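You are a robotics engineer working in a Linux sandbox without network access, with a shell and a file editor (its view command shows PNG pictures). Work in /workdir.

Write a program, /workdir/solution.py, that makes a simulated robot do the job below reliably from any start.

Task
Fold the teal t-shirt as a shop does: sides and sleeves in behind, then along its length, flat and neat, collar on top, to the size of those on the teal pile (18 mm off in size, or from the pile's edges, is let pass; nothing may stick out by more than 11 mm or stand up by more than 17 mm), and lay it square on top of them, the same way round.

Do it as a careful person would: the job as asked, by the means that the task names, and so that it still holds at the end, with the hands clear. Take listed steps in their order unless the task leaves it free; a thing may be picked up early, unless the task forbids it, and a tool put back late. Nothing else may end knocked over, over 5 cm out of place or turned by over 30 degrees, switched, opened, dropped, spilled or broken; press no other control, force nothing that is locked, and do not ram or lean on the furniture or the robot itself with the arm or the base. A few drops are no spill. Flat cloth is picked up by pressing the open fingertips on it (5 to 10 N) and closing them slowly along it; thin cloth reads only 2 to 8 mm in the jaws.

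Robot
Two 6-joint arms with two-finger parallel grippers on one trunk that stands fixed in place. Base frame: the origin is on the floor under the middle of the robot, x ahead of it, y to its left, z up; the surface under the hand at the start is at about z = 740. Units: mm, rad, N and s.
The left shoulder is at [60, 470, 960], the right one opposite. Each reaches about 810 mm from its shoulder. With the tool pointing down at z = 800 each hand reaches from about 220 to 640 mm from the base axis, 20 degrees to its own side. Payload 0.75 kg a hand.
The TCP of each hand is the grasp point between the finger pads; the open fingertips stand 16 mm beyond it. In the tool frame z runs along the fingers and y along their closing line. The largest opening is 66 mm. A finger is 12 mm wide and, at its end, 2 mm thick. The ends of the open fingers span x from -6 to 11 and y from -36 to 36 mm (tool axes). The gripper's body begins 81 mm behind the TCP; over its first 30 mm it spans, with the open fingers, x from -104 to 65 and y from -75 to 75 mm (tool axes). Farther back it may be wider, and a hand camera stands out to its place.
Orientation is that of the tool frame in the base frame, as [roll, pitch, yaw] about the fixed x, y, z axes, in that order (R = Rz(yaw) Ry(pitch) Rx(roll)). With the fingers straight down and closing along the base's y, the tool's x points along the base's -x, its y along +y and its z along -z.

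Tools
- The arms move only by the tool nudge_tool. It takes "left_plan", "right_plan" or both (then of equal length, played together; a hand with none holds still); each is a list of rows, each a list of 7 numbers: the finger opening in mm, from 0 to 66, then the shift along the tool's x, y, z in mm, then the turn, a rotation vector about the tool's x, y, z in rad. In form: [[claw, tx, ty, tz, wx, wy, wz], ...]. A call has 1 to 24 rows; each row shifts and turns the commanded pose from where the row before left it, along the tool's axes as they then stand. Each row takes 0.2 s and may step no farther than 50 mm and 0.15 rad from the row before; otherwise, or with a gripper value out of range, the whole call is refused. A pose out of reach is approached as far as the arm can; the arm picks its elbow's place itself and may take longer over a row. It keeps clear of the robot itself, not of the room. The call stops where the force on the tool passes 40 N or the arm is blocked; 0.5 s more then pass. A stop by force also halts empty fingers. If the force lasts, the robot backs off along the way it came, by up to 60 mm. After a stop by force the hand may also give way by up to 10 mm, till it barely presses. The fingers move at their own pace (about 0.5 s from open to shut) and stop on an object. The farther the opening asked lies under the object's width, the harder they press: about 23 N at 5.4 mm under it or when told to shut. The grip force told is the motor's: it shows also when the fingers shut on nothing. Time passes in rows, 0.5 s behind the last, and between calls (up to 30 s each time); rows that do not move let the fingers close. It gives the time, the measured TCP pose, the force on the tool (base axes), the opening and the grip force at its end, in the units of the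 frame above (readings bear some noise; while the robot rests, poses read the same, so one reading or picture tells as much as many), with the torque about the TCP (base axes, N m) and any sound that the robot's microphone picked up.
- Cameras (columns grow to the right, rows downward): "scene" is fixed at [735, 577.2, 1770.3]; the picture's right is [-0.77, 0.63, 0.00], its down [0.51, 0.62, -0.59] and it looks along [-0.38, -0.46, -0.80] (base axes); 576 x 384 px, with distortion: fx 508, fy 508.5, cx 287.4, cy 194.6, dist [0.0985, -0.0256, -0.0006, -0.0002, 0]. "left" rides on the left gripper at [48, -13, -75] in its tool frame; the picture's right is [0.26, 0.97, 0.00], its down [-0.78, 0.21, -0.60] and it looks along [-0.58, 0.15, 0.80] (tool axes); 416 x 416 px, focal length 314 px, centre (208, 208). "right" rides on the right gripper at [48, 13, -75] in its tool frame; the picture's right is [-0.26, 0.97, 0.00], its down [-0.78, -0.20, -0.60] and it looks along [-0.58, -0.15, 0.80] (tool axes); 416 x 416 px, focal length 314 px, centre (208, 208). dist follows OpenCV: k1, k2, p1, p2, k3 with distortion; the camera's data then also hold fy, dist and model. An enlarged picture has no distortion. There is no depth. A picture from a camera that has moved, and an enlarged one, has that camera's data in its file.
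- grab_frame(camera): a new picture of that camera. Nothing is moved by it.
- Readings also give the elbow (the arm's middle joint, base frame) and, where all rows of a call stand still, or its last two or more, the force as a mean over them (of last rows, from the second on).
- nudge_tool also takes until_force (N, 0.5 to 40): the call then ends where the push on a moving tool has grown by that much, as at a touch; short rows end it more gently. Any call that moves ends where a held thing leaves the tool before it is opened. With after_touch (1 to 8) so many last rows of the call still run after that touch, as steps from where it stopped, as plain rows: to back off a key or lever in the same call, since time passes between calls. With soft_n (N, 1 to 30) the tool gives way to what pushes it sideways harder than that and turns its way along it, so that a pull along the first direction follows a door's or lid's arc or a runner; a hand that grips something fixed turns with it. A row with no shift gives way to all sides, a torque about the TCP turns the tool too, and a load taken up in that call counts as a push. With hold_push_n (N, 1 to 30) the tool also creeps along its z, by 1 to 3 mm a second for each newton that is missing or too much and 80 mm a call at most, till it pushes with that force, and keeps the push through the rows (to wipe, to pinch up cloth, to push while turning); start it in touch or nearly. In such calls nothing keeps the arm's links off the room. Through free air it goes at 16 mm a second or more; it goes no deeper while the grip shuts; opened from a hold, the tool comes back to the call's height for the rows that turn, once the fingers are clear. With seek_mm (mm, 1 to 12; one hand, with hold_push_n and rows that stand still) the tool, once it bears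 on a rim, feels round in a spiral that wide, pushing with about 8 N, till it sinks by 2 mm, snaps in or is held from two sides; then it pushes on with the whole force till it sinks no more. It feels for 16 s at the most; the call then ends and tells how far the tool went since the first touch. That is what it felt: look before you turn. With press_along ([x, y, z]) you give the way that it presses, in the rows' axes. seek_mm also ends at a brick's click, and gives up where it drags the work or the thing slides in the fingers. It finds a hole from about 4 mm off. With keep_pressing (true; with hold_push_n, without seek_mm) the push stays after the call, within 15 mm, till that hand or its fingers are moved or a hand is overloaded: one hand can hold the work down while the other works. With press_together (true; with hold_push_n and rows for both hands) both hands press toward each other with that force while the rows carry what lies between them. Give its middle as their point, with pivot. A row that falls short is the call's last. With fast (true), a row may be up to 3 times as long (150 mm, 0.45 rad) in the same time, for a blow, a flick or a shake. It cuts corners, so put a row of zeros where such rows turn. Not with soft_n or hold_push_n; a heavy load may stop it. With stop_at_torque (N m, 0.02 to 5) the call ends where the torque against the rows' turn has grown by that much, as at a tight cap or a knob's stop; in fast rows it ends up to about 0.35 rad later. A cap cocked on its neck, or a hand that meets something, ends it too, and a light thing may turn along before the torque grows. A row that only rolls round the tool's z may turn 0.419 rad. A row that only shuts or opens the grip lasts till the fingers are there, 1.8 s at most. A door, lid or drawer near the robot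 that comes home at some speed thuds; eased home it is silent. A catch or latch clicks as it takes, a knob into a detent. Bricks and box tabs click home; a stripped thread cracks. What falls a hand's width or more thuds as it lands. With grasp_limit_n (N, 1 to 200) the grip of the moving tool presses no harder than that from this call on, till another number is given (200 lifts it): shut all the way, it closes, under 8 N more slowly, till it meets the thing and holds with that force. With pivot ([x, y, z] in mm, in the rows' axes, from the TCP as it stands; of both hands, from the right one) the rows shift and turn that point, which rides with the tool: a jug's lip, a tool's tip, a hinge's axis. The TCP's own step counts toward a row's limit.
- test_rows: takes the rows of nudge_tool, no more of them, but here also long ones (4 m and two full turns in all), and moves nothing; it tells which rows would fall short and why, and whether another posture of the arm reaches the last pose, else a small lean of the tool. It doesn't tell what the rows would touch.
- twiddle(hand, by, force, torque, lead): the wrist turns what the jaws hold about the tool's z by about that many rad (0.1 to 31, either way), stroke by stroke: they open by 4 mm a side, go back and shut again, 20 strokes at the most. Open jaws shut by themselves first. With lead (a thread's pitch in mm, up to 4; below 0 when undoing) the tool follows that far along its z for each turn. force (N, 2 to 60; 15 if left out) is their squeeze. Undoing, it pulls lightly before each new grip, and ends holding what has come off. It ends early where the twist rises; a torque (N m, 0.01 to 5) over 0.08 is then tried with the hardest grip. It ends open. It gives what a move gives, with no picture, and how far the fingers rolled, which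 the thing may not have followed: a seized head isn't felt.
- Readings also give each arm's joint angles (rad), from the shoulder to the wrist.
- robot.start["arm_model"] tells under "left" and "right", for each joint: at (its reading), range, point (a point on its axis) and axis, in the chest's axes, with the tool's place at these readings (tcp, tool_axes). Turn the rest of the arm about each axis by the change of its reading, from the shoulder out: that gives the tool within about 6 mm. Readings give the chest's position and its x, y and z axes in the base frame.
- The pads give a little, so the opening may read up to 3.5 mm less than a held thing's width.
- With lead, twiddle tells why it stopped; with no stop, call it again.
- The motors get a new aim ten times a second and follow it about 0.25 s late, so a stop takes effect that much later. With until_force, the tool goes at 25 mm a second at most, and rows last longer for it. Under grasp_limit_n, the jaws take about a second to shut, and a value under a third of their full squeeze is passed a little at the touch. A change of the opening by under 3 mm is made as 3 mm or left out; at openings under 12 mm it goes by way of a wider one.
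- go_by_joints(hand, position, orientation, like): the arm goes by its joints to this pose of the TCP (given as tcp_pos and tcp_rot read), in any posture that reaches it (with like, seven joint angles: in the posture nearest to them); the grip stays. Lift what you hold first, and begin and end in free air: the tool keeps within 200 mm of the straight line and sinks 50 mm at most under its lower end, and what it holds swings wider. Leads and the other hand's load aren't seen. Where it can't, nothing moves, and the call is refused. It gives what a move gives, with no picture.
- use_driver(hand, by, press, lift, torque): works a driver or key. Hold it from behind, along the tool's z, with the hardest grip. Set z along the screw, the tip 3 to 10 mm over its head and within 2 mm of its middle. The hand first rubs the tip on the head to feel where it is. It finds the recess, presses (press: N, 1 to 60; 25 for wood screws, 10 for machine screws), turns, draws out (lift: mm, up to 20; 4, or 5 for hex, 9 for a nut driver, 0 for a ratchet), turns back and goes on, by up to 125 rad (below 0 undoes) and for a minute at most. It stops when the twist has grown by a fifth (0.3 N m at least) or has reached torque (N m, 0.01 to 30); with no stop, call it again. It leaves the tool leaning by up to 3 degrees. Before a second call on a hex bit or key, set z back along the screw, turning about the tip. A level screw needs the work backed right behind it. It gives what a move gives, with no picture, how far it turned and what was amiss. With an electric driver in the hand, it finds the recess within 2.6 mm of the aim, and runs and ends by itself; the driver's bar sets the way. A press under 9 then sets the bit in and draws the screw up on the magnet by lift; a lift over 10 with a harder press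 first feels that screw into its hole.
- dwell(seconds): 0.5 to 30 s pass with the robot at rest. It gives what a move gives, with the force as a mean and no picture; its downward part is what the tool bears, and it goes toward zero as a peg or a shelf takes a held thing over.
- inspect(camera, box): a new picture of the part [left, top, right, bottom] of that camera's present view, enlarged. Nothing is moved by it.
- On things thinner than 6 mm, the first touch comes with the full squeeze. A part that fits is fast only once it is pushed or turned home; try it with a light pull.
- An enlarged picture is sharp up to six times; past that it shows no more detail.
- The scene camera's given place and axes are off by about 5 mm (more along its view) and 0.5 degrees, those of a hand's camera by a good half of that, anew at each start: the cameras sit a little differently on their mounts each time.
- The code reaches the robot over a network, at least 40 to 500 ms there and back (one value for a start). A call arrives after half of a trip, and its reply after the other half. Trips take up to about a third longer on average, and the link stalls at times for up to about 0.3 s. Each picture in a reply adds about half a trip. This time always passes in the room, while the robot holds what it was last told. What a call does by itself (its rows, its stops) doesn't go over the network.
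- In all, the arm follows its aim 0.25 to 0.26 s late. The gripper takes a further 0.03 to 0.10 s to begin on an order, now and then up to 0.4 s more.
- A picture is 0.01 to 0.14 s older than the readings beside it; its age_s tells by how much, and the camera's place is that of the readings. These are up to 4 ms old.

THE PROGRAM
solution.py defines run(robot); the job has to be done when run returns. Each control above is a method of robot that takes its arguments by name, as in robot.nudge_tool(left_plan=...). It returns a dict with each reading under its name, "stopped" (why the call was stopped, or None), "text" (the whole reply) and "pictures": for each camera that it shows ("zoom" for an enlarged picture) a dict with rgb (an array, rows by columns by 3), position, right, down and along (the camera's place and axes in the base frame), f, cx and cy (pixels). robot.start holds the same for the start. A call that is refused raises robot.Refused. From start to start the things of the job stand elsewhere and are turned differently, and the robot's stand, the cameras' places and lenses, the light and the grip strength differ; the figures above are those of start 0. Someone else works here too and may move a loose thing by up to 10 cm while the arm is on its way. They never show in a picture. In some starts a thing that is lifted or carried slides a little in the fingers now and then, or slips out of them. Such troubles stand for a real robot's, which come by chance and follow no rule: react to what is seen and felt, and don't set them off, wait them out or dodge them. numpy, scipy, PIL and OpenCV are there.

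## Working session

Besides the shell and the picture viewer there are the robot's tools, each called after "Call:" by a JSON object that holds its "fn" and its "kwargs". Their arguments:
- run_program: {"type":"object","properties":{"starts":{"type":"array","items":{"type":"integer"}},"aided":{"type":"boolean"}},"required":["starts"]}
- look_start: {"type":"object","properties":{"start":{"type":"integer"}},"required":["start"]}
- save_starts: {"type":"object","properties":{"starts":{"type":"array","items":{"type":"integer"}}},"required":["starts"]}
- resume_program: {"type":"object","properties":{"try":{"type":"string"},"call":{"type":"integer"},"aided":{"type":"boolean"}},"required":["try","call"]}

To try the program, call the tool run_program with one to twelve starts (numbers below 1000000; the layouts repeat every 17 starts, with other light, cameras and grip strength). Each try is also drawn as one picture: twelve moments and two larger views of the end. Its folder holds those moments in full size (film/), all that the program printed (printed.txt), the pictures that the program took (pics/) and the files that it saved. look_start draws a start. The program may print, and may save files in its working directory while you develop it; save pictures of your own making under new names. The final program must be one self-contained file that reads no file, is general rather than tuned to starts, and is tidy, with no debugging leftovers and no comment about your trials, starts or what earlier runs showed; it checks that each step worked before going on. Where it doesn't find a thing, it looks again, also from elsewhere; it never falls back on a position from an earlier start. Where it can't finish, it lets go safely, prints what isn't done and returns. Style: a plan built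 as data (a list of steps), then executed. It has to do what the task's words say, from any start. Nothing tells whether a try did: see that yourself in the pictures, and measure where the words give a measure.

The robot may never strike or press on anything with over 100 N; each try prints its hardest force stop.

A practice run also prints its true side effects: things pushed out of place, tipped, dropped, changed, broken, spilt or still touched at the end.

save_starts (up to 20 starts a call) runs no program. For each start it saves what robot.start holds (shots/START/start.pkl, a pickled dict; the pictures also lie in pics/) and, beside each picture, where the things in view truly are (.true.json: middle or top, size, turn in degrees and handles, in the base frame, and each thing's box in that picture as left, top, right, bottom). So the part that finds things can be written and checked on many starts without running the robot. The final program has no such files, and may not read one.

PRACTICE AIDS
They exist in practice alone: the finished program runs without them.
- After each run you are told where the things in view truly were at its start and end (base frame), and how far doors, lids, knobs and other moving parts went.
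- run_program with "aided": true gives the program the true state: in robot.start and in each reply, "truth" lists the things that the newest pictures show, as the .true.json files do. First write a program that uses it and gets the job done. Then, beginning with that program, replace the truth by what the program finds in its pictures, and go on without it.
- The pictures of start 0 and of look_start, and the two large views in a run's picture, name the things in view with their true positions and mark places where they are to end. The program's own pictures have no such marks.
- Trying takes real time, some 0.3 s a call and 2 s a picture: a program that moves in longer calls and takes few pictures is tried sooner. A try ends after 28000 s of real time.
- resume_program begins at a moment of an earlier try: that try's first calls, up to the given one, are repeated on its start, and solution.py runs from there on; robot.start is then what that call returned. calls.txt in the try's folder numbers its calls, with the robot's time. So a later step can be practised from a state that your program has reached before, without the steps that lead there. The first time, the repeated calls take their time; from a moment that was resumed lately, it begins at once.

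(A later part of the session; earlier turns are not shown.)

Call:
{"fn": "run_program", "kwargs": {"starts": [0,1,2,4,5,6,7,9,11,13,15,16], "aided": true}}

```text
start 0: the program ran to its end; ended at 196 s after 94 calls; force stops 0; side effects: none; picture: runs/018_start0/film.png
truly, at the start (base frame, mm): teal t-shirt middle [481.0, 137.0, 766.0], its own corners (two of the hem, then the upper outer ends) [[422.0, 136.0, 746.0], [464.0, 170.0, 742.0], [478.0, 102.0, 741.0], [534.0, 273.0, 747.0]], the middle of its top edge [533.0, 158.0, 742.0], 20% lying open; blue card box right side middle [433.0, 361.0, 741.0], turned to 0.0 degrees (shut 90.0, open 0.0); blue card box right front ear middle [331.0, 361.0, 741.0], turned to -0.0 degrees (shut 90.0, open 0.0); blue card box right back ear middle [532.0, 361.0, 741.0], turned to 0.0 degrees (shut 90.0, open 0.0); blue card box middle [433.0, 480.0, 741.0], turned -90.0 degrees; blue card box front wall middle [334.0, 480.0, 741.0], turned to -0.0 degrees (shut 90.0, open 0.0); blue card box wall top middle [308.0, 480.0, 741.0], turned to -0.0 degrees (shut 90.0, open 0.0); blue card box inner wall middle [283.0, 480.0, 741.0], turned to 0.0 degrees (shut 90.0, open 0.0); blue card box back wall middle [532.0, 480.0, 741.0], turned to -0.0 degrees (shut 90.0, open 0.0); blue card box right lid wing middle [629.0, 371.0, 741.0], turned to 0.0 degrees (shut 90.0, open 0.0); blue card box left side middle [433.0, 599.0, 741.0], turned to 0.0 degrees (shut 90.0, open 0.0); blue card box lid middle [626.0, 480.0, 741.0], turned to 0.0 degrees (shut 90.0, open 0.0); blue card box left front ear middle [331.0, 599.0, 741.0], turned to -0.0 degrees (shut 90.0, open 0.0); blue card box left back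 ear middle [532.0, 599.0, 741.0], turned to 0.0 degrees (shut 90.0, open 0.0)
truly, at the end (base frame, mm): teal t-shirt middle [438.0, 116.0, 745.0], its own corners (two of the hem, then the upper outer ends) [[548.0, 386.0, 754.0], [351.0, 358.0, 751.0], [442.0, 1.0, 741.0], [687.0, 28.0, 741.0]], the middle of its top edge [434.0, -105.0, 742.0], 76% lying open; blue card box right back ear middle [532.0, 361.0, 741.0], turned to 0.0 degrees (shut 90.0, open 0.0); blue card box right side middle [433.0, 361.0, 741.0], turned to -0.0 degrees (shut 90.0, open 0.0); blue card box back wall middle [532.0, 480.0, 741.0], turned to -0.0 degrees (shut 90.0, open 0.0); blue card box middle [433.0, 480.0, 741.0], turned -90.0 degrees; blue card box right lid wing middle [629.0, 371.0, 741.0], turned to 0.0 degrees (shut 90.0, open 0.0); blue card box right front ear middle [331.0, 361.0, 741.0], turned to -0.0 degrees (shut 90.0, open 0.0); blue card box lid middle [626.0, 480.0, 741.0], turned to 0.0 degrees (shut 90.0, open 0.0); blue card box front wall middle [334.0, 480.0, 741.0], turned to -0.0 degrees (shut 90.0, open 0.0); blue card box wall top middle [308.0, 480.0, 741.0], turned to 0.0 degrees (shut 90.0, open 0.0); blue card box inner wall middle [283.0, 480.0, 741.0], turned to 0.0 degrees (shut 90.0, open 0.0); blue card box lid flap middle [716.0, 480.0, 741.0], turned to 0.0 degrees (shut 90.0, open 0.0); box leaflet middle [847.0, 480.0, 873.0], turned -90.0 degrees
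truly, parts that move: blue card box right side turns from 90 (shut) to 0 (open) degrees: 0 at the start, 0 to 0 on the way, -0 at the end; blue card box right front ear turns from 90 (shut) to 0 (open) degrees: -0 at the start, -0 to -0 on the way, -0 at the end; blue card box right back ear turns from 90 (shut) to 0 (open) degrees: 0 at the start, 0 to 0 on the way, 0 at the end; blue card box front wall turns from 90 (shut) to 0 (open) degrees: -0 at the start, -0 to -0 on the way, -0 at the end; blue card box wall top turns from 90 (shut) to 0 (open) degrees: -0 at the start, -0 to -0 on the way, 0 at the end; blue card box inner wall turns from 90 (shut) to 0 (open) degrees: 0 at the start, 0 to 0 on the way, 0 at the end; blue card box back wall turns from 90 (shut) to 0 (open) degrees: -0 at the start, -0 to -0 on the way, -0 at the end; blue card box right lid wing turns from 90 (shut) to 0 (open) degrees: 0 at the start, 0 to 0 on the way, 0 at the end

start 1: the program ran to its end; ended at 413 s after 165 calls; force stops 0; side effects: merch pile was pushed out of place; merch tee is still touched; picture: runs/018_start1/film.png
truly, at the start (base frame, mm): teal t-shirt middle [368.0, -62.0, 766.0], its own corners (two of the hem, then the upper outer ends) [[322.0, -101.0, 746.0], [333.0, -48.0, 742.0], [387.0, -91.0, 741.0], [323.0, 77.0, 747.0]], the middle of its top edge [395.0, -14.0, 742.0], 20% lying open; blue card box right front ear middle [232.0, 261.0, 741.0], turned to -0.0 degrees (shut 90.0, open 0.0); blue card box right side middle [333.0, 261.0, 741.0], turned to 0.0 degrees (shut 90.0, open 0.0); blue card box right back ear middle [432.0, 261.0, 741.0], turned to 0.0 degrees (shut 90.0, open 0.0); blue card box front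 wall middle [234.0, 380.0, 741.0], turned to -0.0 degrees (shut 90.0, open 0.0); folded teal t-shirt middle [460.0, -521.0, 771.0], turned -58.0 degrees; blue card box wall top middle [208.0, 380.0, 741.0], turned to -0.0 degrees (shut 90.0, open 0.0); blue card box middle [333.0, 380.0, 741.0], turned -90.0 degrees; blue card box inner wall middle [183.0, 380.0, 741.0], turned to 0.0 degrees (shut 90.0, open 0.0); folded teal t-shirt middle [466.0, -512.0, 750.0], turned -61.0 degrees; blue card box right lid wing middle [529.0, 271.0, 741.0], turned to 0.0 degrees (shut 90.0, open 0.0)
truly, at the end (base frame, mm): teal t-shirt middle [390.0, 71.0, 754.0], its own corners (two of the hem, then the upper outer ends) [[440.0, 185.0, 744.0], [471.0, 29.0, 745.0], [471.0, 77.0, 747.0], [479.0, 96.0, 741.0]], the middle of its top edge [518.0, 74.0, 742.0], 32% lying open; blue card box right side middle [337.0, 261.0, 742.0], turned to 0.0 degrees (shut 90.0, open 0.0); blue card box right front ear middle [236.0, 262.0, 742.0], turned to 0.0 degrees (shut 90.0, open 0.0); blue card box right back ear middle [436.0, 261.0, 742.0], turned to 0.0 degrees (shut 90.0, open 0.0); folded teal t-shirt middle [405.0, -216.0, 771.0], turned -70.0 degrees; folded teal t-shirt middle [412.0, -220.0, 750.0], turned -71.0 degrees; blue card box middle [338.0, 380.0, 741.0], turned -90.0 degrees; blue card box front wall middle [238.0, 381.0, 742.0], turned to 0.0 degrees (shut 90.0, open 0.0); blue card box right lid wing middle [534.0, 271.0, 742.0], turned to 0.2 degrees (shut 90.0, open 0.0); blue card box back wall middle [437.0, 380.0, 741.0], turned to -0.0 degrees (shut 90.0, open 0.0); blue card box lid middle [531.0, 380.0, 741.0], turned to 0.0 degrees (shut 90.0, open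 0.0); blue card box left side middle [338.0, 500.0, 741.0], turned to -0.0 degrees (shut 90.0, open 0.0); blue card box left front ear middle [236.0, 500.0, 742.0], turned to 0.0 degrees (shut 90.0, open 0.0); blue card box lid flap middle [620.0, 380.0, 741.0], turned to 0.0 degrees (shut 90.0, open 0.0); blue card box left lid wing middle [534.0, 489.0, 742.0], turned to 0.2 degrees (shut 90.0, open 0.0)
truly, parts that move: blue card box right front ear turns from 90 (shut) to 0 (open) degrees: -0 at the start, -0 to -0 on the way, 0 at the end; blue card box right side turns from 90 (shut) to 0 (open) degrees: 0 at the start, 0 to 0 on the way, 0 at the end; blue card box right back ear turns from 90 (shut) to 0 (open) degrees: 0 at the start, 0 to 0 on the way, 0 at the end; blue card box front wall turns from 90 (shut) to 0 (open) degrees: -0 at the start, -0 to -0 on the way, 0 at the end; blue card box wall top turns from 90 (shut) to 0 (open) degrees: -0 at the start, -0 to -0 on the way, 0 at the end; blue card box inner wall turns from 90 (shut) to 0 (open) degrees: 0 at the start, 0 to 0 on the way, 0 at the end; blue card box right lid wing turns from 90 (shut) to 0 (open) degrees: 0 at the start, 0 to 0.2 on the way, 0.2 at the end; blue card box back wall turns from 90 (shut) to 0 (open) degrees: -0 at the start, -0.1 to -0 on the way, -0 at the end
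fold the shirt along its length onto the pile: the fingers did not get the cloth

start 2: the program ran to its end; ended at 306 s after 128 calls; force stops 0; side effects: merch tee is still touched; picture: runs/018_start2/film.png
truly, at the start (base frame, mm): teal t-shirt middle [354.0, 35.0, 766.0], its own corners (two of the hem, then the upper outer ends) [[295.0, 24.0, 746.0], [331.0, 65.0, 742.0], [357.0, 0.0, 741.0], [383.0, 178.0, 747.0]], the middle of its top edge [401.0, 64.0, 742.0], 20% lying open; blue card box right back ear middle [432.0, 361.0, 741.0], turned to 0.0 degrees (shut 90.0, open 0.0); blue card box right side middle [333.0, 361.0, 741.0], turned to 0.0 degrees (shut 90.0, open 0.0); blue card box back wall middle [433.0, 480.0, 741.0], turned to -0.0 degrees (shut 90.0, open 0.0); blue card box right lid wing middle [529.0, 371.0, 741.0], turned to 0.0 degrees (shut 90.0, open 0.0); blue card box middle [333.0, 480.0, 741.0], turned -90.0 degrees; blue card box lid middle [527.0, 480.0, 741.0], turned to 0.0 degrees (shut 90.0, open 0.0); blue card box right front ear middle [232.0, 361.0, 741.0], turned to -0.0 degrees (shut 90.0, open 0.0); blue card box left back ear middle [432.0, 599.0, 741.0], turned to 0.0 degrees (shut 90.0, open 0.0); blue card box lid flap middle [616.0, 480.0, 741.0], turned to 0.0 degrees (shut 90.0, open 0.0); blue card box left lid wing middle [529.0, 589.0, 741.0], turned to 0.0 degrees (shut 90.0, open 0.0); blue card box left side middle [333.0, 599.0, 741.0], turned to 0.0 degrees (shut 90.0, open 0.0); blue card box inner wall middle [183.0, 480.0, 741.0], turned to 0.0 degrees (shut 90.0, open 0.0); cased cassette middle [450.0, 671.0, 775.0], turned 0.0 degrees; box leaflet middle [747.0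, 480.0, 873.0], turned -90.0 degrees
truly, at the end (base frame, mm): teal t-shirt middle [346.0, -211.0, 940.0], its own corners (two of the hem, then the upper outer ends) [[425.0, -209.0, 749.0], [359.0, -330.0, 822.0], [365.0, -275.0, 1178.0], [375.0, -211.0, 752.0]], the middle of its top edge [414.0, -169.0, 1032.0], 11% lying open
truly, parts that move: blue card box right back ear turns from 90 (shut) to 0 (open) degrees: 0 at the start, 0 to 0 on the way, 0 at the end; blue card box right side turns from 90 (shut) to 0 (open) degrees: 0 at the start, 0 to 0 on the way, 0 at the end; blue card box back wall turns from 90 (shut) to 0 (open) degrees: -0 at the start, -0 to -0 on the way, -0 at the end; blue card box right lid wing turns from 90 (shut) to 0 (open) degrees: 0 at the start, 0 to 0 on the way, 0 at the end; blue card box lid turns from 90 (shut) to 0 (open) degrees: 0 at the start, 0 to 0 on the way, 0 at the end; blue card box right front ear turns from 90 (shut) to 0 (open) degrees: -0 at the start, -0 to -0 on the way, -0 at the end; blue card box left back ear turns from 90 (shut) to 0 (open) degrees: 0 at the start, 0 to 0 on the way, 0 at the end; blue card box lid flap turns from 90 (shut) to 0 (open) degrees: 0 at the start, 0 to 0 on the way, 0 at the end
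lay it flat by its hem: the shirt does not lie flat
lay the shirt out by its sleeves: stopped in row 11 (left hand): the held thing left the tool; the commanded pose is now the measured one

start 4: the program ran to its end; ended at 424 s after 191 calls; force stops 3, the hardest at 40 N; side effects: merch pile was pushed out of place; picture: runs/018_start4/film.png
truly, at the start (base frame, mm): teal t-shirt middle [352.0, -45.0, 766.0], its own corners (two of the hem, then the upper outer ends) [[296.0, -65.0, 746.0], [325.0, -20.0, 742.0], [360.0, -79.0, 741.0], [358.0, 101.0, 747.0]], the middle of its top edge [394.0, -9.0, 742.0], 21% lying open; blue card box right back ear middle [432.0, 261.0, 741.0], turned to 0.0 degrees (shut 90.0, open 0.0); blue card box right side middle [333.0, 261.0, 741.0], turned to 0.0 degrees (shut 90.0, open 0.0); blue card box right lid wing middle [529.0, 271.0, 741.0], turned to 0.0 degrees (shut 90.0, open 0.0); blue card box back wall middle [432.0, 380.0, 741.0], turned to -0.0 degrees (shut 90.0, open 0.0); blue card box middle [333.0, 380.0, 741.0], turned -90.0 degrees; blue card box lid middle [526.0, 380.0, 741.0], turned to 0.0 degrees (shut 90.0, open 0.0); blue card box lid flap middle [616.0, 380.0, 741.0], turned to 0.0 degrees (shut 90.0, open 0.0); box leaflet middle [747.0, 380.0, 873.0], turned -90.0 degrees
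truly, at the end (base frame, mm): teal t-shirt middle [386.0, 60.0, 757.0], its own corners (two of the hem, then the upper outer ends) [[435.0, 156.0, 745.0], [486.0, 18.0, 742.0], [480.0, 17.0, 755.0], [448.0, 91.0, 749.0]], the middle of its top edge [504.0, 80.0, 743.0], 30% lying open; blue card box middle [332.0, 380.0, 742.0], turned -90.0 degrees; blue card box right side middle [331.0, 261.0, 742.0], turned to 0.0 degrees (shut 90.0, open 0.0); blue card box back wall middle [431.0, 380.0, 742.0], turned to -0.0 degrees (shut 90.0, open 0.0); blue card box right back ear middle [430.0, 261.0, 742.0], turned to 0.0 degrees (shut 90.0, open 0.0); blue card box lid middle [525.0, 380.0, 741.0], turned to 0.0 degrees (shut 90.0, open 0.0); blue card box right lid wing middle [528.0, 271.0, 742.0], turned to 0.1 degrees (shut 90.0, open 0.0); blue card box lid flap middle [614.0, 380.0, 741.0], turned to -0.0 degrees (shut 90.0, open 0.0); folded teal t-shirt middle [340.0, -414.0, 771.0], turned -17.0 degrees; folded teal t-shirt middle [322.0, -413.0, 750.0], turned -13.0 degrees; box leaflet middle [747.0, 380.0, 873.0], turned -90.0 degrees
truly, parts that move: blue card box right back ear turns from 90 (shut) to 0 (open) degrees: 0 at the start, 0 to 0 on the way, 0 at the end; blue card box right side turns from 90 (shut) to 0 (open) degrees: 0 at the start, 0 to 0 on the way, 0 at the end; blue card box right lid wing turns from 90 (shut) to 0 (open) degrees: 0 at the start, 0 to 0.1 on the way, 0.1 at the end; blue card box back wall turns from 90 (shut) to 0 (open) degrees: -0 at the start, -0 to -0 on the way, -0 at the end; blue card box lid turns from 90 (shut) to 0 (open) degrees: 0 at the start, 0 to 0 on the way, 0 at the end; blue card box lid flap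 turns from 90 (shut) to 0 (open) degrees: 0 at the start, 0 to 0 on the way, -0 at the end; blue card box right front ear turns from 90 (shut) to 0 (open) degrees: -0 at the start, -0 to -0 on the way, 0 at the end; blue card box front wall turns from 90 (shut) to 0 (open) degrees: -0 at the start, -0 to -0 on the way, 0 at the end
while sliding the pile: stopped in row 6 (right hand): the force on the tool passed its limit at 40 N (the readings are from after the stop); the commanded pose is now the measured one
while sliding the pile: stopped in row 4 (right hand): the force on the tool passed its limit at 40 N (the readings are from after the stop); the commanded pose is now the measured one
while sliding the pile: stopped in row 5 (right hand): the force on the tool passed its limit at 40 N (the readings are from after the stop); the commanded pose is now the measured one
slide the pile within reach: the pile did not come near enough

start 5: the program ran to its end; ended at 409 s after 199 calls; force stops 0; side effects: none; picture: runs/018_start5/film.png
truly, at the start (base frame, mm): teal t-shirt middle [439.0, -117.0, 766.0], its own corners (two of the hem, then the upper outer ends) [[381.0, -133.0, 746.0], [413.0, -90.0, 742.0], [444.0, -152.0, 741.0], [457.0, 28.0, 747.0]], the middle of its top edge [484.0, -85.0, 742.0], 20% lying open; blue card box right side middle [383.0, 211.0, 741.0], turned to 0.0 degrees (shut 90.0, open 0.0); blue card box right front ear middle [281.0, 211.0, 741.0], turned to -0.0 degrees (shut 90.0, open 0.0); blue card box right back ear middle [482.0, 211.0, 741.0], turned to 0.0 degrees (shut 90.0, open 0.0); blue card box middle [383.0, 330.0, 741.0], turned -90.0 degrees; blue card box front wall middle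 [284.0, 330.0, 741.0], turned to -0.0 degrees (shut 90.0, open 0.0); blue card box wall top middle [258.0, 330.0, 741.0], turned to -0.0 degrees (shut 90.0, open 0.0); blue card box inner wall middle [233.0, 330.0, 741.0], turned to 0.0 degrees (shut 90.0, open 0.0); blue card box right lid wing middle [579.0, 221.0, 741.0], turned to 0.0 degrees (shut 90.0, open 0.0); blue card box back wall middle [482.0, 330.0, 741.0], turned to -0.0 degrees (shut 90.0, open 0.0)
truly, at the end (base frame, mm): teal t-shirt middle [414.0, -663.0, 795.0], its own corners (two of the hem, then the upper outer ends) [[534.0, -640.0, 786.0], [504.0, -742.0, 787.0], [465.0, -677.0, 800.0], [499.0, -634.0, 801.0]], the middle of its top edge [511.0, -725.0, 785.0], 28% lying open; blue card box middle [383.0, 330.0, 741.0], turned -90.0 degrees; blue card box front wall middle [284.0, 330.0, 741.0], turned to -0.0 degrees (shut 90.0, open 0.0); blue card box wall top middle [258.0, 330.0, 741.0], turned to 0.0 degrees (shut 90.0, open 0.0); blue card box left side middle [383.0, 449.0, 742.0], turned to 0.1 degrees (shut 90.0, open 0.0); blue card box back wall middle [482.0, 330.0, 742.0], turned to 0.0 degrees (shut 90.0, open 0.0); blue card box right side middle [383.0, 211.0, 741.0], turned to -0.0 degrees (shut 90.0, open 0.0); blue card box inner wall middle [233.0, 330.0, 741.0], turned to 0.0 degrees (shut 90.0, open 0.0); blue card box left front ear middle [281.0, 449.0, 742.0], turned to -0.0 degrees (shut 90.0, open 0.0); blue card box right front ear middle [281.0, 211.0, 742.0], turned to 0.0 degrees (shut 90.0, open 0.0); blue card box left back ear middle [482.0, 449.0, 742.0], turned to 0.1 degrees (shut 90.0, open 0.0); blue card box right back ear middle [482.0, 211.0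, 742.0], turned to 0.1 degrees (shut 90.0, open 0.0); cased cassette middle [500.0, 522.0, 775.0], turned 0.0 degrees; memory stick pack middle [370.0, 535.0, 748.0], turned -6.0 degrees; badge tin middle [270.0, 535.0, 749.0], turned -78.0 degrees; blue card box lid middle [576.0, 330.0, 742.0], turned to -0.0 degrees (shut 90.0, open 0.0)
truly, parts that move: blue card box right side turns from 90 (shut) to 0 (open) degrees: 0 at the start, 0 to 0 on the way, -0 at the end; blue card box right front ear turns from 90 (shut) to 0 (open) degrees: -0 at the start, -0 to -0 on the way, 0 at the end; blue card box right back ear turns from 90 (shut) to 0 (open) degrees: 0 at the start, 0 to 0.1 on the way, 0.1 at the end; blue card box front wall turns from 90 (shut) to 0 (open) degrees: -0 at the start, -0 to -0 on the way, -0 at the end; blue card box wall top turns from 90 (shut) to 0 (open) degrees: -0 at the start, -0 to -0 on the way, 0 at the end; blue card box inner wall turns from 90 (shut) to 0 (open) degrees: 0 at the start, 0 to 0 on the way, 0 at the end; blue card box right lid wing turns from 90 (shut) to 0 (open) degrees: 0 at the start, 0 to 0 on the way, -0 at the end; blue card box back wall turns from 90 (shut) to 0 (open) degrees: -0 at the start, -0 to -0 on the way, 0 at the end

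start 6: the program ran to its end; ended at 509 s after 226 calls; force stops 1, the hardest at 40 N; side effects: none; picture: runs/018_start6/film.png
truly, at the start (base frame, mm): teal t-shirt middle [393.0, -25.0, 766.0], its own corners (two of the hem, then the upper outer ends) [[346.0, -60.0, 746.0], [360.0, -8.0, 742.0], [411.0, -55.0, 741.0], [357.0, 117.0, 747.0]], the middle of its top edge [423.0, 22.0, 742.0], 20% lying open; blue card box right front ear middle [282.0, 211.0, 741.0], turned to -0.0 degrees (shut 90.0, open 0.0); blue card box right side middle [383.0, 211.0, 741.0], turned to 0.0 degrees (shut 90.0, open 0.0); blue card box right back ear middle [482.0, 211.0, 741.0], turned to 0.0 degrees (shut 90.0, open 0.0); blue card box front wall middle [284.0, 330.0, 741.0], turned to -0.0 degrees (shut 90.0, open 0.0); blue card box wall top middle [258.0, 330.0, 741.0], turned to -0.0 degrees (shut 90.0, open 0.0); blue card box inner wall middle [233.0, 330.0, 741.0], turned to 0.0 degrees (shut 90.0, open 0.0); blue card box middle [383.0, 330.0, 741.0], turned -90.0 degrees; blue card box back wall middle [483.0, 330.0, 741.0], turned to -0.0 degrees (shut 90.0, open 0.0)
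truly, at the end (base frame, mm): teal t-shirt middle [542.0, -639.0, 794.0], its own corners (two of the hem, then the upper outer ends) [[591.0, -545.0, 786.0], [645.0, -625.0, 786.0], [640.0, -635.0, 790.0], [579.0, -608.0, 799.0]], the middle of its top edge [664.0, -596.0, 783.0], 28% lying open; blue card box middle [382.0, 331.0, 742.0], turned -90.0 degrees; blue card box front wall middle [282.0, 331.0, 742.0], turned to 0.0 degrees (shut 90.0, open 0.0); blue card box left side middle [382.0, 450.0, 742.0], turned to 0.1 degrees (shut 90.0, open 0.0); blue card box inner wall middle [231.0, 331.0, 742.0], turned to -0.0 degrees (shut 90.0, open 0.0); blue card box right side middle [382.0, 212.0, 742.0], turned to -0.1 degrees (shut 90.0, open 0.0); blue card box back wall middle [481.0, 331.0, 742.0], turned to 0.0 degrees (shut 90.0, open 0.0); blue card box right front ear middle [280.0, 212.0, 742.0], turned to 0.1 degrees (shut 90.0, open 0.0); blue card box left back ear middle [481.0, 450.0, 742.0], turned to 0.1 degrees (shut 90.0, open 0.0); blue card box right back ear middle [480.0, 212.0, 742.0], turned to 0.2 degrees (shut 90.0, open 0.0); blue card box lid middle [575.0, 331.0, 742.0], turned to -0.0 degrees (shut 90.0, open 0.0); blue card box left lid wing middle [578.0, 440.0, 742.0], turned to 0.0 degrees (shut 90.0, open 0.0); blue card box right lid wing middle [578.0, 222.0, 742.0], turned to 0.0 degrees (shut 90.0, open 0.0); blue card box lid flap middle [665.0, 331.0, 742.0], turned to 0.0 degrees (shut 90.0, open 0.0); folded teal t-shirt middle [554.0, -607.0, 771.0], turned -68.0 degrees
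truly, parts that move: blue card box right front ear turns from 90 (shut) to 0 (open) degrees: -0 at the start, -0 to 0.1 on the way, 0.1 at the end; blue card box right side turns from 90 (shut) to 0 (open) degrees: 0 at the start, -0.1 to 0 on the way, -0.1 at the end; blue card box right back ear turns from 90 (shut) to 0 (open) degrees: 0 at the start, 0 to 0.2 on the way, 0.2 at the end; blue card box front wall turns from 90 (shut) to 0 (open) degrees: -0 at the start, -0.1 to -0 on the way, 0 at the end; blue card box wall top turns from 90 (shut) to 0 (open) degrees: -0 at the start, -0 to 0.4 on the way, 0.3 at the end; blue card box inner wall turns from 90 (shut) to 0 (open) degrees: 0 at the start, 0 to 0 on the way, -0 at the end; blue card box back wall turns from 90 (shut) to 0 (open) degrees: -0 at the start, -0 to -0 on the way, 0 at the end; blue card box left side turns from 90 (shut) to 0 (open) degrees: 0 at the start, 0 to 0.1 on the way, 0.1 at the end
while sliding the pile: stopped in row 6 (right hand): the force on the tool passed its limit at 40 N (the readings are from after the stop); the commanded pose is now the measured one

start 7: the program ran to its end; ended at 362 s after 161 calls; force stops 0; side effects: none; picture: runs/018_start7/film.png
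truly, at the start (base frame, mm): teal t-shirt middle [523.0, 88.0, 766.0], its own corners (two of the hem, then the upper outer ends) [[463.0, 86.0, 746.0], [504.0, 120.0, 742.0], [520.0, 53.0, 741.0], [573.0, 225.0, 747.0]], the middle of its top edge [574.0, 110.0, 742.0], 20% lying open; blue card box right front ear middle [332.0, 411.0, 741.0], turned to -0.0 degrees (shut 90.0, open 0.0); blue card box right side middle [433.0, 411.0, 741.0], turned to 0.0 degrees (shut 90.0, open 0.0); blue card box right back ear middle [532.0, 411.0, 741.0], turned to 0.0 degrees (shut 90.0, open 0.0); folded teal t-shirt middle [401.0, -412.0, 771.0], turned -104.0 degrees; blue card box front wall middle [334.0, 530.0, 741.0], turned to -0.0 degrees (shut 90.0, open 0.0); blue card box wall top middle [308.0, 530.0, 741.0], turned to -0.0 degrees (shut 90.0, open 0.0); blue card box inner wall middle [283.0, 530.0, 741.0], turned to 0.0 degrees (shut 90.0, open 0.0); folded teal t-shirt middle [411.0, -414.0, 750.0], turned -107.0 degrees; blue card box middle [433.0, 530.0, 741.0], turned -90.0 degrees
truly, at the end (base frame, mm): teal t-shirt middle [385.0, -405.0, 794.0], its own corners (two of the hem, then the upper outer ends) [[527.0, -351.0, 789.0], [466.0, -456.0, 800.0], [451.0, -437.0, 806.0], [446.0, -412.0, 787.0]], the middle of its top edge [476.0, -481.0, 783.0], 30% lying open; folded teal t-shirt middle [407.0, -405.0, 771.0], turned -110.0 degrees; folded teal t-shirt middle [416.0, -412.0, 750.0], turned -110.0 degrees; blue card box right front ear middle [332.0, 411.0, 741.0], turned to -0.0 degrees (shut 90.0, open 0.0); blue card box right side middle [433.0, 411.0, 741.0], turned to 0.0 degrees (shut 90.0, open 0.0); blue card box right back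 ear middle [532.0, 411.0, 741.0], turned to 0.0 degrees (shut 90.0, open 0.0); blue card box front wall middle [334.0, 530.0, 741.0], turned to -0.0 degrees (shut 90.0, open 0.0); blue card box wall top middle [308.0, 530.0, 741.0], turned to 0.0 degrees (shut 90.0, open 0.0); blue card box middle [433.0, 530.0, 741.0], turned -90.0 degrees; blue card box inner wall middle [283.0, 530.0, 741.0], turned to 0.0 degrees (shut 90.0, open 0.0); blue card box back wall middle [533.0, 530.0, 741.0], turned to -0.0 degrees (shut 90.0, open 0.0); blue card box right lid wing middle [629.0, 421.0, 741.0], turned to 0.0 degrees (shut 90.0, open 0.0)
truly, parts that move: blue card box right front ear turns from 90 (shut) to 0 (open) degrees: -0 at the start, -0 to -0 on the way, -0 at the end; blue card box right side turns from 90 (shut) to 0 (open) degrees: 0 at the start, 0 to 0 on the way, 0 at the end; blue card box right back ear turns from 90 (shut) to 0 (open) degrees: 0 at the start, 0 to 0 on the way, 0 at the end; blue card box front wall turns from 90 (shut) to 0 (open) degrees: -0 at the start, -0 to -0 on the way, -0 at the end; blue card box wall top turns from 90 (shut) to 0 (open) degrees: -0 at the start, -0 to -0 on the way, 0 at the end; blue card box inner wall turns from 90 (shut) to 0 (open) degrees: 0 at the start, 0 to 0 on the way, 0 at the end; blue card box back wall turns from 90 (shut) to 0 (open) degrees: -0 at the start, -0 to -0 on the way, -0 at the end; blue card box right lid wing turns from 90 (shut) to 0 (open) degrees: 0 at the start, 0 to 0 on the way, 0 at the end

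start 9: the program ran to its end; ended at 411 s after 185 calls; force stops 1, the hardest at 40 N; side effects: merch pile was pushed out of place; picture: runs/018_start9/film.png
truly, at the start (base frame, mm): teal t-shirt middle [423.0, 118.0, 766.0], its own corners (two of the hem, then the upper outer ends) [[365.0, 104.0, 746.0], [399.0, 146.0, 742.0], [428.0, 83.0, 741.0], [446.0, 262.0, 747.0]], the middle of its top edge [469.0, 149.0, 742.0], 20% lying open; blue card box right front ear middle [331.0, 361.0, 741.0], turned to -0.0 degrees (shut 90.0, open 0.0); blue card box right side middle [433.0, 361.0, 741.0], turned to 0.0 degrees (shut 90.0, open 0.0); blue card box right back ear middle [532.0, 361.0, 741.0], turned to 0.0 degrees (shut 90.0, open 0.0); blue card box front wall middle [334.0, 480.0, 741.0], turned to -0.0 degrees (shut 90.0, open 0.0); blue card box wall top middle [308.0, 480.0, 741.0], turned to -0.0 degrees (shut 90.0, open 0.0); blue card box middle [433.0, 480.0, 741.0], turned -90.0 degrees; blue card box inner wall middle [283.0, 480.0, 741.0], turned to 0.0 degrees (shut 90.0, open 0.0); blue card box right lid wing middle [629.0, 371.0, 741.0], turned to 0.0 degrees (shut 90.0, open 0.0); blue card box back wall middle [532.0, 480.0, 741.0], turned to -0.0 degrees (shut 90.0, open 0.0)
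truly, at the end (base frame, mm): teal t-shirt middle [364.0, -80.0, 753.0], its own corners (two of the hem, then the upper outer ends) [[379.0, 73.0, 748.0], [454.0, -95.0, 756.0], [437.0, -102.0, 753.0], [408.0, 7.0, 746.0]], the middle of its top edge [499.0, -92.0, 742.0], 32% lying open; blue card box right front ear middle [331.0, 361.0, 742.0], turned to 0.2 degrees (shut 90.0, open 0.0); blue card box right side middle [433.0, 361.0, 741.0], turned to -0.0 degrees (shut 90.0, open 0.0); blue card box front wall middle [334.0, 480.0, 742.0], turned to 0.1 degrees (shut 90.0, open 0.0); blue card box middle [433.0, 480.0, 741.0], turned -90.0 degrees; blue card box right back ear middle [532.0, 361.0, 742.0], turned to 0.5 degrees (shut 90.0, open 0.0); blue card box back wall middle [532.0, 480.0, 742.0], turned to 0.0 degrees (shut 90.0, open 0.0); folded teal t-shirt middle [447.0, -287.0, 771.0], turned -66.0 degrees; blue card box right lid wing middle [629.0, 371.0, 742.0], turned to 0.0 degrees (shut 90.0, open 0.0); folded teal t-shirt middle [457.0, -286.0, 750.0], turned -65.0 degrees; blue card box lid middle [626.0, 480.0, 742.0], turned to -0.0 degrees (shut 90.0, open 0.0)
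truly, parts that move: blue card box right front ear turns from 90 (shut) to 0 (open) degrees: -0 at the start, -0 to 0.2 on the way, 0.2 at the end; blue card box right side turns from 90 (shut) to 0 (open) degrees: 0 at the start, 0 to 0 on the way, -0 at the end; blue card box right back ear turns from 90 (shut) to 0 (open) degrees: 0 at the start, 0 to 0.5 on the way, 0.5 at the end; blue card box front wall turns from 90 (shut) to 0 (open) degrees: -0 at the start, -0 to 0.1 on the way, 0.1 at the end; blue card box wall top turns from 90 (shut) to 0 (open) degrees: -0 at the start, -0 to -0 on the way, -0 at the end; blue card box inner wall turns from 90 (shut) to 0 (open) degrees: 0 at the start, 0 to 0 on the way, -0 at the end; blue card box right lid wing turns from 90 (shut) to 0 (open) degrees: 0 at the start, 0 to 0 on the way, 0 at the end; blue card box back wall turns from 90 (shut) to 0 (open) degrees: -0 at the start, -0 to -0 on the way, 0 at the end
slide the pile within reach: the pile did not come near enough

start 11: the program ran to its end; ended at 402 s after 198 calls; force stops 1, the hardest at 40 N; side effects: merch pile was pushed out of place; picture: runs/018_start11/film.png
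truly, at the start (base frame, mm): teal t-shirt middle [432.0, 64.0, 766.0], its own corners (two of the hem, then the upper outer ends) [[372.0, 61.0, 746.0], [413.0, 96.0, 742.0], [429.0, 29.0, 741.0], [481.0, 201.0, 747.0]], the middle of its top edge [482.0, 86.0, 742.0], 20% lying open; blue card box right front ear middle [332.0, 361.0, 741.0], turned to -0.0 degrees (shut 90.0, open 0.0); blue card box right side middle [433.0, 361.0, 741.0], turned to 0.0 degrees (shut 90.0, open 0.0); blue card box right back ear middle [532.0, 361.0, 741.0], turned to 0.0 degrees (shut 90.0, open 0.0)
truly, at the end (base frame, mm): teal t-shirt middle [442.0, -280.0, 796.0], its own corners (two of the hem, then the upper outer ends) [[522.0, -287.0, 804.0], [548.0, -322.0, 788.0], [510.0, -279.0, 798.0], [504.0, -261.0, 792.0]], the middle of its top edge [554.0, -299.0, 783.0], 27% lying open; folded teal t-shirt middle [456.0, -286.0, 771.0], turned -100.0 degrees; blue card box right front ear middle [332.0, 361.0, 742.0], turned to 0.1 degrees (shut 90.0, open 0.0); blue card box right side middle [433.0, 361.0, 741.0], turned to -0.0 degrees (shut 90.0, open 0.0); blue card box front wall middle [334.0, 480.0, 742.0], turned to 0.0 degrees (shut 90.0, open 0.0); blue card box wall top middle [308.0, 480.0, 742.0], turned to -0.0 degrees (shut 90.0, open 0.0); blue card box middle [433.0, 480.0, 741.0], turned -90.0 degrees; blue card box right back ear middle [532.0, 361.0, 742.0], turned to 0.3 degrees (shut 90.0, open 0.0); blue card box inner wall middle [283.0, 480.0, 742.0], turned to -0.0 degrees (shut 90.0, open 0.0); blue card box back wall middle [533.0, 480.0, 742.0], turned to 0.0 degrees (shut 90.0, open 0.0); blue card box right lid wing middle [629.0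, 371.0, 742.0], turned to 0.0 degrees (shut 90.0, open 0.0); blue card box left front ear middle [332.0, 599.0, 742.0], turned to 0.0 degrees (shut 90.0, open 0.0); blue card box left side middle [433.0, 599.0, 742.0], turned to 0.0 degrees (shut 90.0, open 0.0); blue card box lid middle [627.0, 480.0, 742.0], turned to -0.0 degrees (shut 90.0, open 0.0); blue card box left back ear middle [532.0, 599.0, 742.0], turned to 0.9 degrees (shut 90.0, open 0.0)
truly, parts that move: blue card box right front ear turns from 90 (shut) to 0 (open) degrees: -0 at the start, -0 to 0.1 on the way, 0.1 at the end; blue card box right side turns from 90 (shut) to 0 (open) degrees: 0 at the start, 0 to 0 on the way, -0 at the end; blue card box right back ear turns from 90 (shut) to 0 (open) degrees: 0 at the start, 0 to 0.3 on the way, 0.3 at the end; blue card box front wall turns from 90 (shut) to 0 (open) degrees: -0 at the start, -0 to -0 on the way, 0 at the end; blue card box inner wall turns from 90 (shut) to 0 (open) degrees: 0 at the start, 0 to 0 on the way, -0 at the end; blue card box back wall turns from 90 (shut) to 0 (open) degrees: -0 at the start, -0 to -0 on the way, 0 at the end; blue card box right lid wing turns from 90 (shut) to 0 (open) degrees: 0 at the start, 0 to 0 on the way, 0 at the end; blue card box left front ear turns from 90 (shut) to 0 (open) degrees: -0 at the start, -0 to -0 on the way, 0 at the end
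while sliding the pile: stopped in row 3 (right hand): the force on the tool passed its limit at 40 N (the readings are from after the stop); the commanded pose is now the measured one
slide the pile back: the pile is not back in its place

start 13: the program ran to its end; ended at 322 s after 153 calls; force stops 0; side effects: merch pile was pushed out of place; merch tee is still touched; picture: runs/018_start13/film.png
truly, at the start (base frame, mm): teal t-shirt middle [475.0, 42.0, 766.0], its own corners (two of the hem, then the upper outer ends) [[434.0, -2.0, 746.0], [439.0, 52.0, 742.0], [497.0, 15.0, 741.0], [414.0, 174.0, 747.0]], the middle of its top edge [495.0, 93.0, 742.0], 20% lying open; blue card box right front ear middle [282.0, 311.0, 741.0], turned to -0.0 degrees (shut 90.0, open 0.0); blue card box right side middle [383.0, 311.0, 741.0], turned to 0.0 degrees (shut 90.0, open 0.0); blue card box right back ear middle [482.0, 311.0, 741.0], turned to 0.0 degrees (shut 90.0, open 0.0); blue card box front wall middle [284.0, 430.0, 741.0], turned to -0.0 degrees (shut 90.0, open 0.0); blue card box middle [383.0, 430.0, 741.0], turned -90.0 degrees; blue card box wall top middle [258.0, 430.0, 741.0], turned to -0.0 degrees (shut 90.0, open 0.0); blue card box inner wall middle [233.0, 430.0, 741.0], turned to 0.0 degrees (shut 90.0, open 0.0); blue card box right lid wing middle [579.0, 321.0, 741.0], turned to 0.0 degrees (shut 90.0, open 0.0); blue card box back wall middle [483.0, 430.0, 741.0], turned to -0.0 degrees (shut 90.0, open 0.0)
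truly, at the end (base frame, mm): teal t-shirt middle [381.0, 57.0, 755.0], its own corners (two of the hem, then the upper outer ends) [[443.0, 169.0, 747.0], [442.0, 24.0, 753.0], [470.0, 48.0, 741.0], [453.0, 92.0, 741.0]], the middle of its top edge [509.0, 60.0, 742.0], 30% lying open; blue card box right front ear middle [284.0, 310.0, 742.0], turned to -0.0 degrees (shut 90.0, open 0.0); blue card box right side middle [386.0, 311.0, 742.0], turned to 0.1 degrees (shut 90.0, open 0.0); folded teal t-shirt middle [411.0, -231.0, 771.0], turned -69.0 degrees; folded teal t-shirt middle [423.0, -231.0, 750.0], turned -68.0 degrees; blue card box right back ear middle [484.0, 311.0, 742.0], turned to 0.1 degrees (shut 90.0, open 0.0); blue card box front wall middle [286.0, 429.0, 741.0], turned to -0.0 degrees (shut 90.0, open 0.0); blue card box wall top middle [260.0, 429.0, 741.0], turned to 0.0 degrees (shut 90.0, open 0.0); blue card box inner wall middle [235.0, 429.0, 741.0], turned to 0.0 degrees (shut 90.0, open 0.0); blue card box middle [385.0, 430.0, 741.0], turned -90.0 degrees; blue card box right lid wing middle [582.0, 321.0, 742.0], turned to 0.0 degrees (shut 90.0, open 0.0); blue card box back wall middle [484.0, 430.0, 741.0], turned to 0.0 degrees (shut 90.0, open 0.0); blue card box lid middle [578.0, 430.0, 741.0], turned to -0.0 degrees (shut 90.0, open 0.0)
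truly, parts that move: blue card box right front ear turns from 90 (shut) to 0 (open) degrees: -0 at the start, -0 to -0 on the way, -0 at the end; blue card box right side turns from 90 (shut) to 0 (open) degrees: 0 at the start, 0 to 0.1 on the way, 0.1 at the end; blue card box right back ear turns from 90 (shut) to 0 (open) degrees: 0 at the start, 0 to 0.1 on the way, 0.1 at the end; blue card box front wall turns from 90 (shut) to 0 (open) degrees: -0 at the start, -0 to -0 on the way, -0 at the end; blue card box wall top turns from 90 (shut) to 0 (open) degrees: -0 at the start, -0 to -0 on the way, 0 at the end; blue card box inner wall turns from 90 (shut) to 0 (open) degrees: 0 at the start, 0 to 0 on the way, 0 at the end; blue card box right lid wing turns from 90 (shut) to 0 (open) degrees: 0 at the start, 0 to 0 on the way, 0 at the end; blue card box back wall turns from 90 (shut) to 0 (open) degrees: -0 at the start, -0 to 0.1 on the way, 0 at the end
fold the shirt along its length onto the pile: the fingers did not get the cloth

start 15: the program ran to its end; ended at 375 s after 161 calls; force stops 0; side effects: merch pile was pushed out of place; set box was pushed out of place; set box inner is still touched; picture: runs/018_start15/film.png
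truly, at the start (base frame, mm): teal t-shirt middle [490.0, -160.0, 766.0], its own corners (two of the hem, then the upper outer ends) [[438.0, -190.0, 746.0], [458.0, -140.0, 742.0], [504.0, -192.0, 741.0], [470.0, -16.0, 747.0]], the middle of its top edge [525.0, -117.0, 742.0], 21% lying open; blue card box right front ear middle [332.0, 161.0, 741.0], turned to -0.0 degrees (shut 90.0, open 0.0); blue card box right side middle [433.0, 161.0, 741.0], turned to 0.0 degrees (shut 90.0, open 0.0); blue card box right back ear middle [532.0, 161.0, 741.0], turned to 0.0 degrees (shut 90.0, open 0.0); blue card box front wall middle [334.0, 280.0, 741.0], turned to -0.0 degrees (shut 90.0, open 0.0); blue card box wall top middle [308.0, 280.0, 741.0], turned to -0.0 degrees (shut 90.0, open 0.0); blue card box inner wall middle [283.0, 280.0, 741.0], turned to 0.0 degrees (shut 90.0, open 0.0); blue card box middle [433.0, 280.0, 741.0], turned -90.0 degrees; blue card box back wall middle [533.0, 280.0, 741.0], turned to -0.0 degrees (shut 90.0, open 0.0); blue card box right lid wing middle [629.0, 171.0, 741.0], turned to 0.0 degrees (shut 90.0, open 0.0)
truly, at the end (base frame, mm): teal t-shirt middle [335.0, -300.0, 799.0], its own corners (two of the hem, then the upper outer ends) [[293.0, -146.0, 784.0], [259.0, -223.0, 786.0], [433.0, -360.0, 783.0], [442.0, -281.0, 792.0]], the middle of its top edge [472.0, -357.0, 799.0], 32% lying open; blue card box left back ear middle [425.0, -88.0, 780.0], turned to 1.2 degrees (shut 90.0, open 0.0); blue card box left side middle [330.0, -114.0, 780.0], turned to 0.3 degrees (shut 90.0, open 0.0); blue card box left lid wing middle [522.0, -71.0, 775.0], turned to 1.2 degrees (shut 90.0, open 0.0); blue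 card box back wall middle [458.0, -202.0, 785.0], turned to -1.6 degrees (shut 90.0, open 0.0); blue card box left front ear middle [233.0, -142.0, 780.0], turned to -1.3 degrees (shut 90.0, open 0.0); blue card box middle [363.0, -229.0, 786.0], turned -74.0 degrees; blue card box lid middle [549.0, -177.0, 780.0], turned to -1.3 degrees (shut 90.0, open 0.0); blue card box right side middle [395.0, -343.0, 793.0], turned to 1.7 degrees (shut 90.0, open 0.0); blue card box right back ear middle [490.0, -316.0, 793.0], turned to 1.0 degrees (shut 90.0, open 0.0); blue card box front wall middle [267.0, -256.0, 784.0], turned to -4.3 degrees (shut 90.0, open 0.0); folded teal t-shirt middle [379.0, -277.0, 771.0], turned -85.0 degrees; blue card box wall top middle [243.0, -263.0, 783.0], turned to -2.1 degrees (shut 90.0, open 0.0); blue card box lid flap middle [635.0, -153.0, 775.0], turned to 0.1 degrees (shut 90.0, open 0.0); folded teal t-shirt middle [394.0, -265.0, 750.0], turned -82.0 degrees; blue card box right lid wing middle [581.0, -281.0, 786.0], turned to 0.1 degrees (shut 90.0, open 0.0)
truly, parts that move: blue card box right front ear turns from 90 (shut) to 0 (open) degrees: -0 at the start, -7.3 to 0.3 on the way, -1.5 at the end; blue card box right side turns from 90 (shut) to 0 (open) degrees: 0 at the start, -4.4 to 5.6 on the way, 1.7 at the end; blue card box right back ear turns from 90 (shut) to 0 (open) degrees: 0 at the start, 0 to 1.4 on the way, 1 at the end; blue card box front wall turns from 90 (shut) to 0 (open) degrees: -0 at the start, -4.3 to 2.2 on the way, -4.3 at the end; blue card box wall top turns from 90 (shut) to 0 (open) degrees: -0 at the start, -3.5 to 2.5 on the way, -2.1 at the end; blue card box inner wall turns from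 90 (shut) to 0 (open) degrees: 0 at the start, -2.6 to 0.5 on the way, -1.8 at the end; blue card box back wall turns from 90 (shut) to 0 (open) degrees: -0 at the start, -1.6 to 1 on the way, -1.6 at the end; blue card box right lid wing turns from 90 (shut) to 0 (open) degrees: 0 at the start, 0 to 0.1 on the way, 0.1 at the end
fold the shirt along its length onto the pile: the cloth does not lie where it was laid

start 16: the program ran to its end; ended at 498 s after 225 calls; force stops 1, the hardest at 40 N; side effects: none; picture: runs/018_start16/film.png
truly, at the start (base frame, mm): teal t-shirt middle [544.0, 92.0, 766.0], its own corners (two of the hem, then the upper outer ends) [[484.0, 89.0, 746.0], [525.0, 124.0, 742.0], [542.0, 57.0, 741.0], [592.0, 230.0, 747.0]], the middle of its top edge [594.0, 114.0, 742.0], 20% lying open; blue card box right front ear middle [332.0, 361.0, 741.0], turned to -0.0 degrees (shut 90.0, open 0.0); blue card box right side middle [433.0, 361.0, 741.0], turned to 0.0 degrees (shut 90.0, open 0.0); blue card box right back ear middle [532.0, 361.0, 741.0], turned to 0.0 degrees (shut 90.0, open 0.0); blue card box front wall middle [334.0, 480.0, 741.0], turned to -0.0 degrees (shut 90.0, open 0.0); blue card box wall top middle [308.0, 480.0, 741.0], turned to -0.0 degrees (shut 90.0, open 0.0); blue card box inner wall middle [283.0, 480.0, 741.0], turned to 0.0 degrees (shut 90.0, open 0.0); blue card box middle [433.0, 480.0, 741.0], turned -90.0 degrees
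truly, at the end (base frame, mm): teal t-shirt middle [500.0, -510.0, 797.0], its own corners (two of the hem, then the upper outer ends) [[532.0, -443.0, 794.0], [572.0, -530.0, 783.0], [604.0, -527.0, 782.0], [555.0, -464.0, 799.0]], the middle of its top edge [611.0, -454.0, 782.0], 28% lying open; blue card box right front ear middle [339.0, 360.0, 742.0], turned to 0.1 degrees (shut 90.0, open 0.0); blue card box right side middle [440.0, 361.0, 742.0], turned to 0.0 degrees (shut 90.0, open 0.0); blue card box front wall middle [340.0, 479.0, 742.0], turned to 0.1 degrees (shut 90.0, open 0.0); blue card box wall top middle [314.0, 479.0, 742.0], turned to -0.0 degrees (shut 90.0, open 0.0); blue card box inner wall middle [288.0, 478.0, 742.0], turned to -0.0 degrees (shut 90.0, open 0.0); folded teal t-shirt middle [489.0, -498.0, 771.0], turned -64.0 degrees; blue card box middle [439.0, 480.0, 741.0], turned -89.0 degrees; blue card box right back ear middle [539.0, 363.0, 742.0], turned to 0.3 degrees (shut 90.0, open 0.0); folded teal t-shirt middle [498.0, -497.0, 750.0], turned -65.0 degrees; blue card box back wall middle [538.0, 481.0, 741.0], turned to 0.0 degrees (shut 90.0, open 0.0); blue card box left front ear middle [336.0, 598.0, 742.0], turned to 0.1 degrees (shut 90.0, open 0.0); blue card box right lid wing middle [636.0, 374.0, 742.0], turned to 0.1 degrees (shut 90.0, open 0.0); blue card box lid middle [632.0, 483.0, 741.0], turned to -0.0 degrees (shut 90.0, open 0.0)
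truly, parts that move: blue card box right front ear turns from 90 (shut) to 0 (open) degrees: -0 at the start, -0 to 0.1 on the way, 0.1 at the end; blue card box right side turns from 90 (shut) to 0 (open) degrees: 0 at the start, 0 to 0 on the way, 0 at the end; blue card box right back ear turns from 90 (shut) to 0 (open) degrees: 0 at the start, 0 to 0.3 on the way, 0.3 at the end; blue card box front wall turns from 90 (shut) to 0 (open) degrees: -0 at the start, -0 to 0.1 on the way, 0.1 at the end; blue card box wall top turns from 90 (shut) to 0 (open) degrees: -0 at the start, -0 to -0 on the way, -0 at the end; blue card box inner wall turns from 90 (shut) to 0 (open) degrees: 0 at the start, 0 to 0 on the way, -0 at the end; blue card box back wall turns from 90 (shut) to 0 (open) degrees: -0 at the start, -0 to -0 on the way, 0 at the end; blue card box right lid wing turns from 90 (shut) to 0 (open) degrees: 0 at the start, 0 to 0.1 on the way, 0.1 at the end
while sliding the pile: stopped in row 4 (right hand): the force on the tool passed its limit at 40 N (the readings are from after the stop); the commanded pose is now the measured one
```

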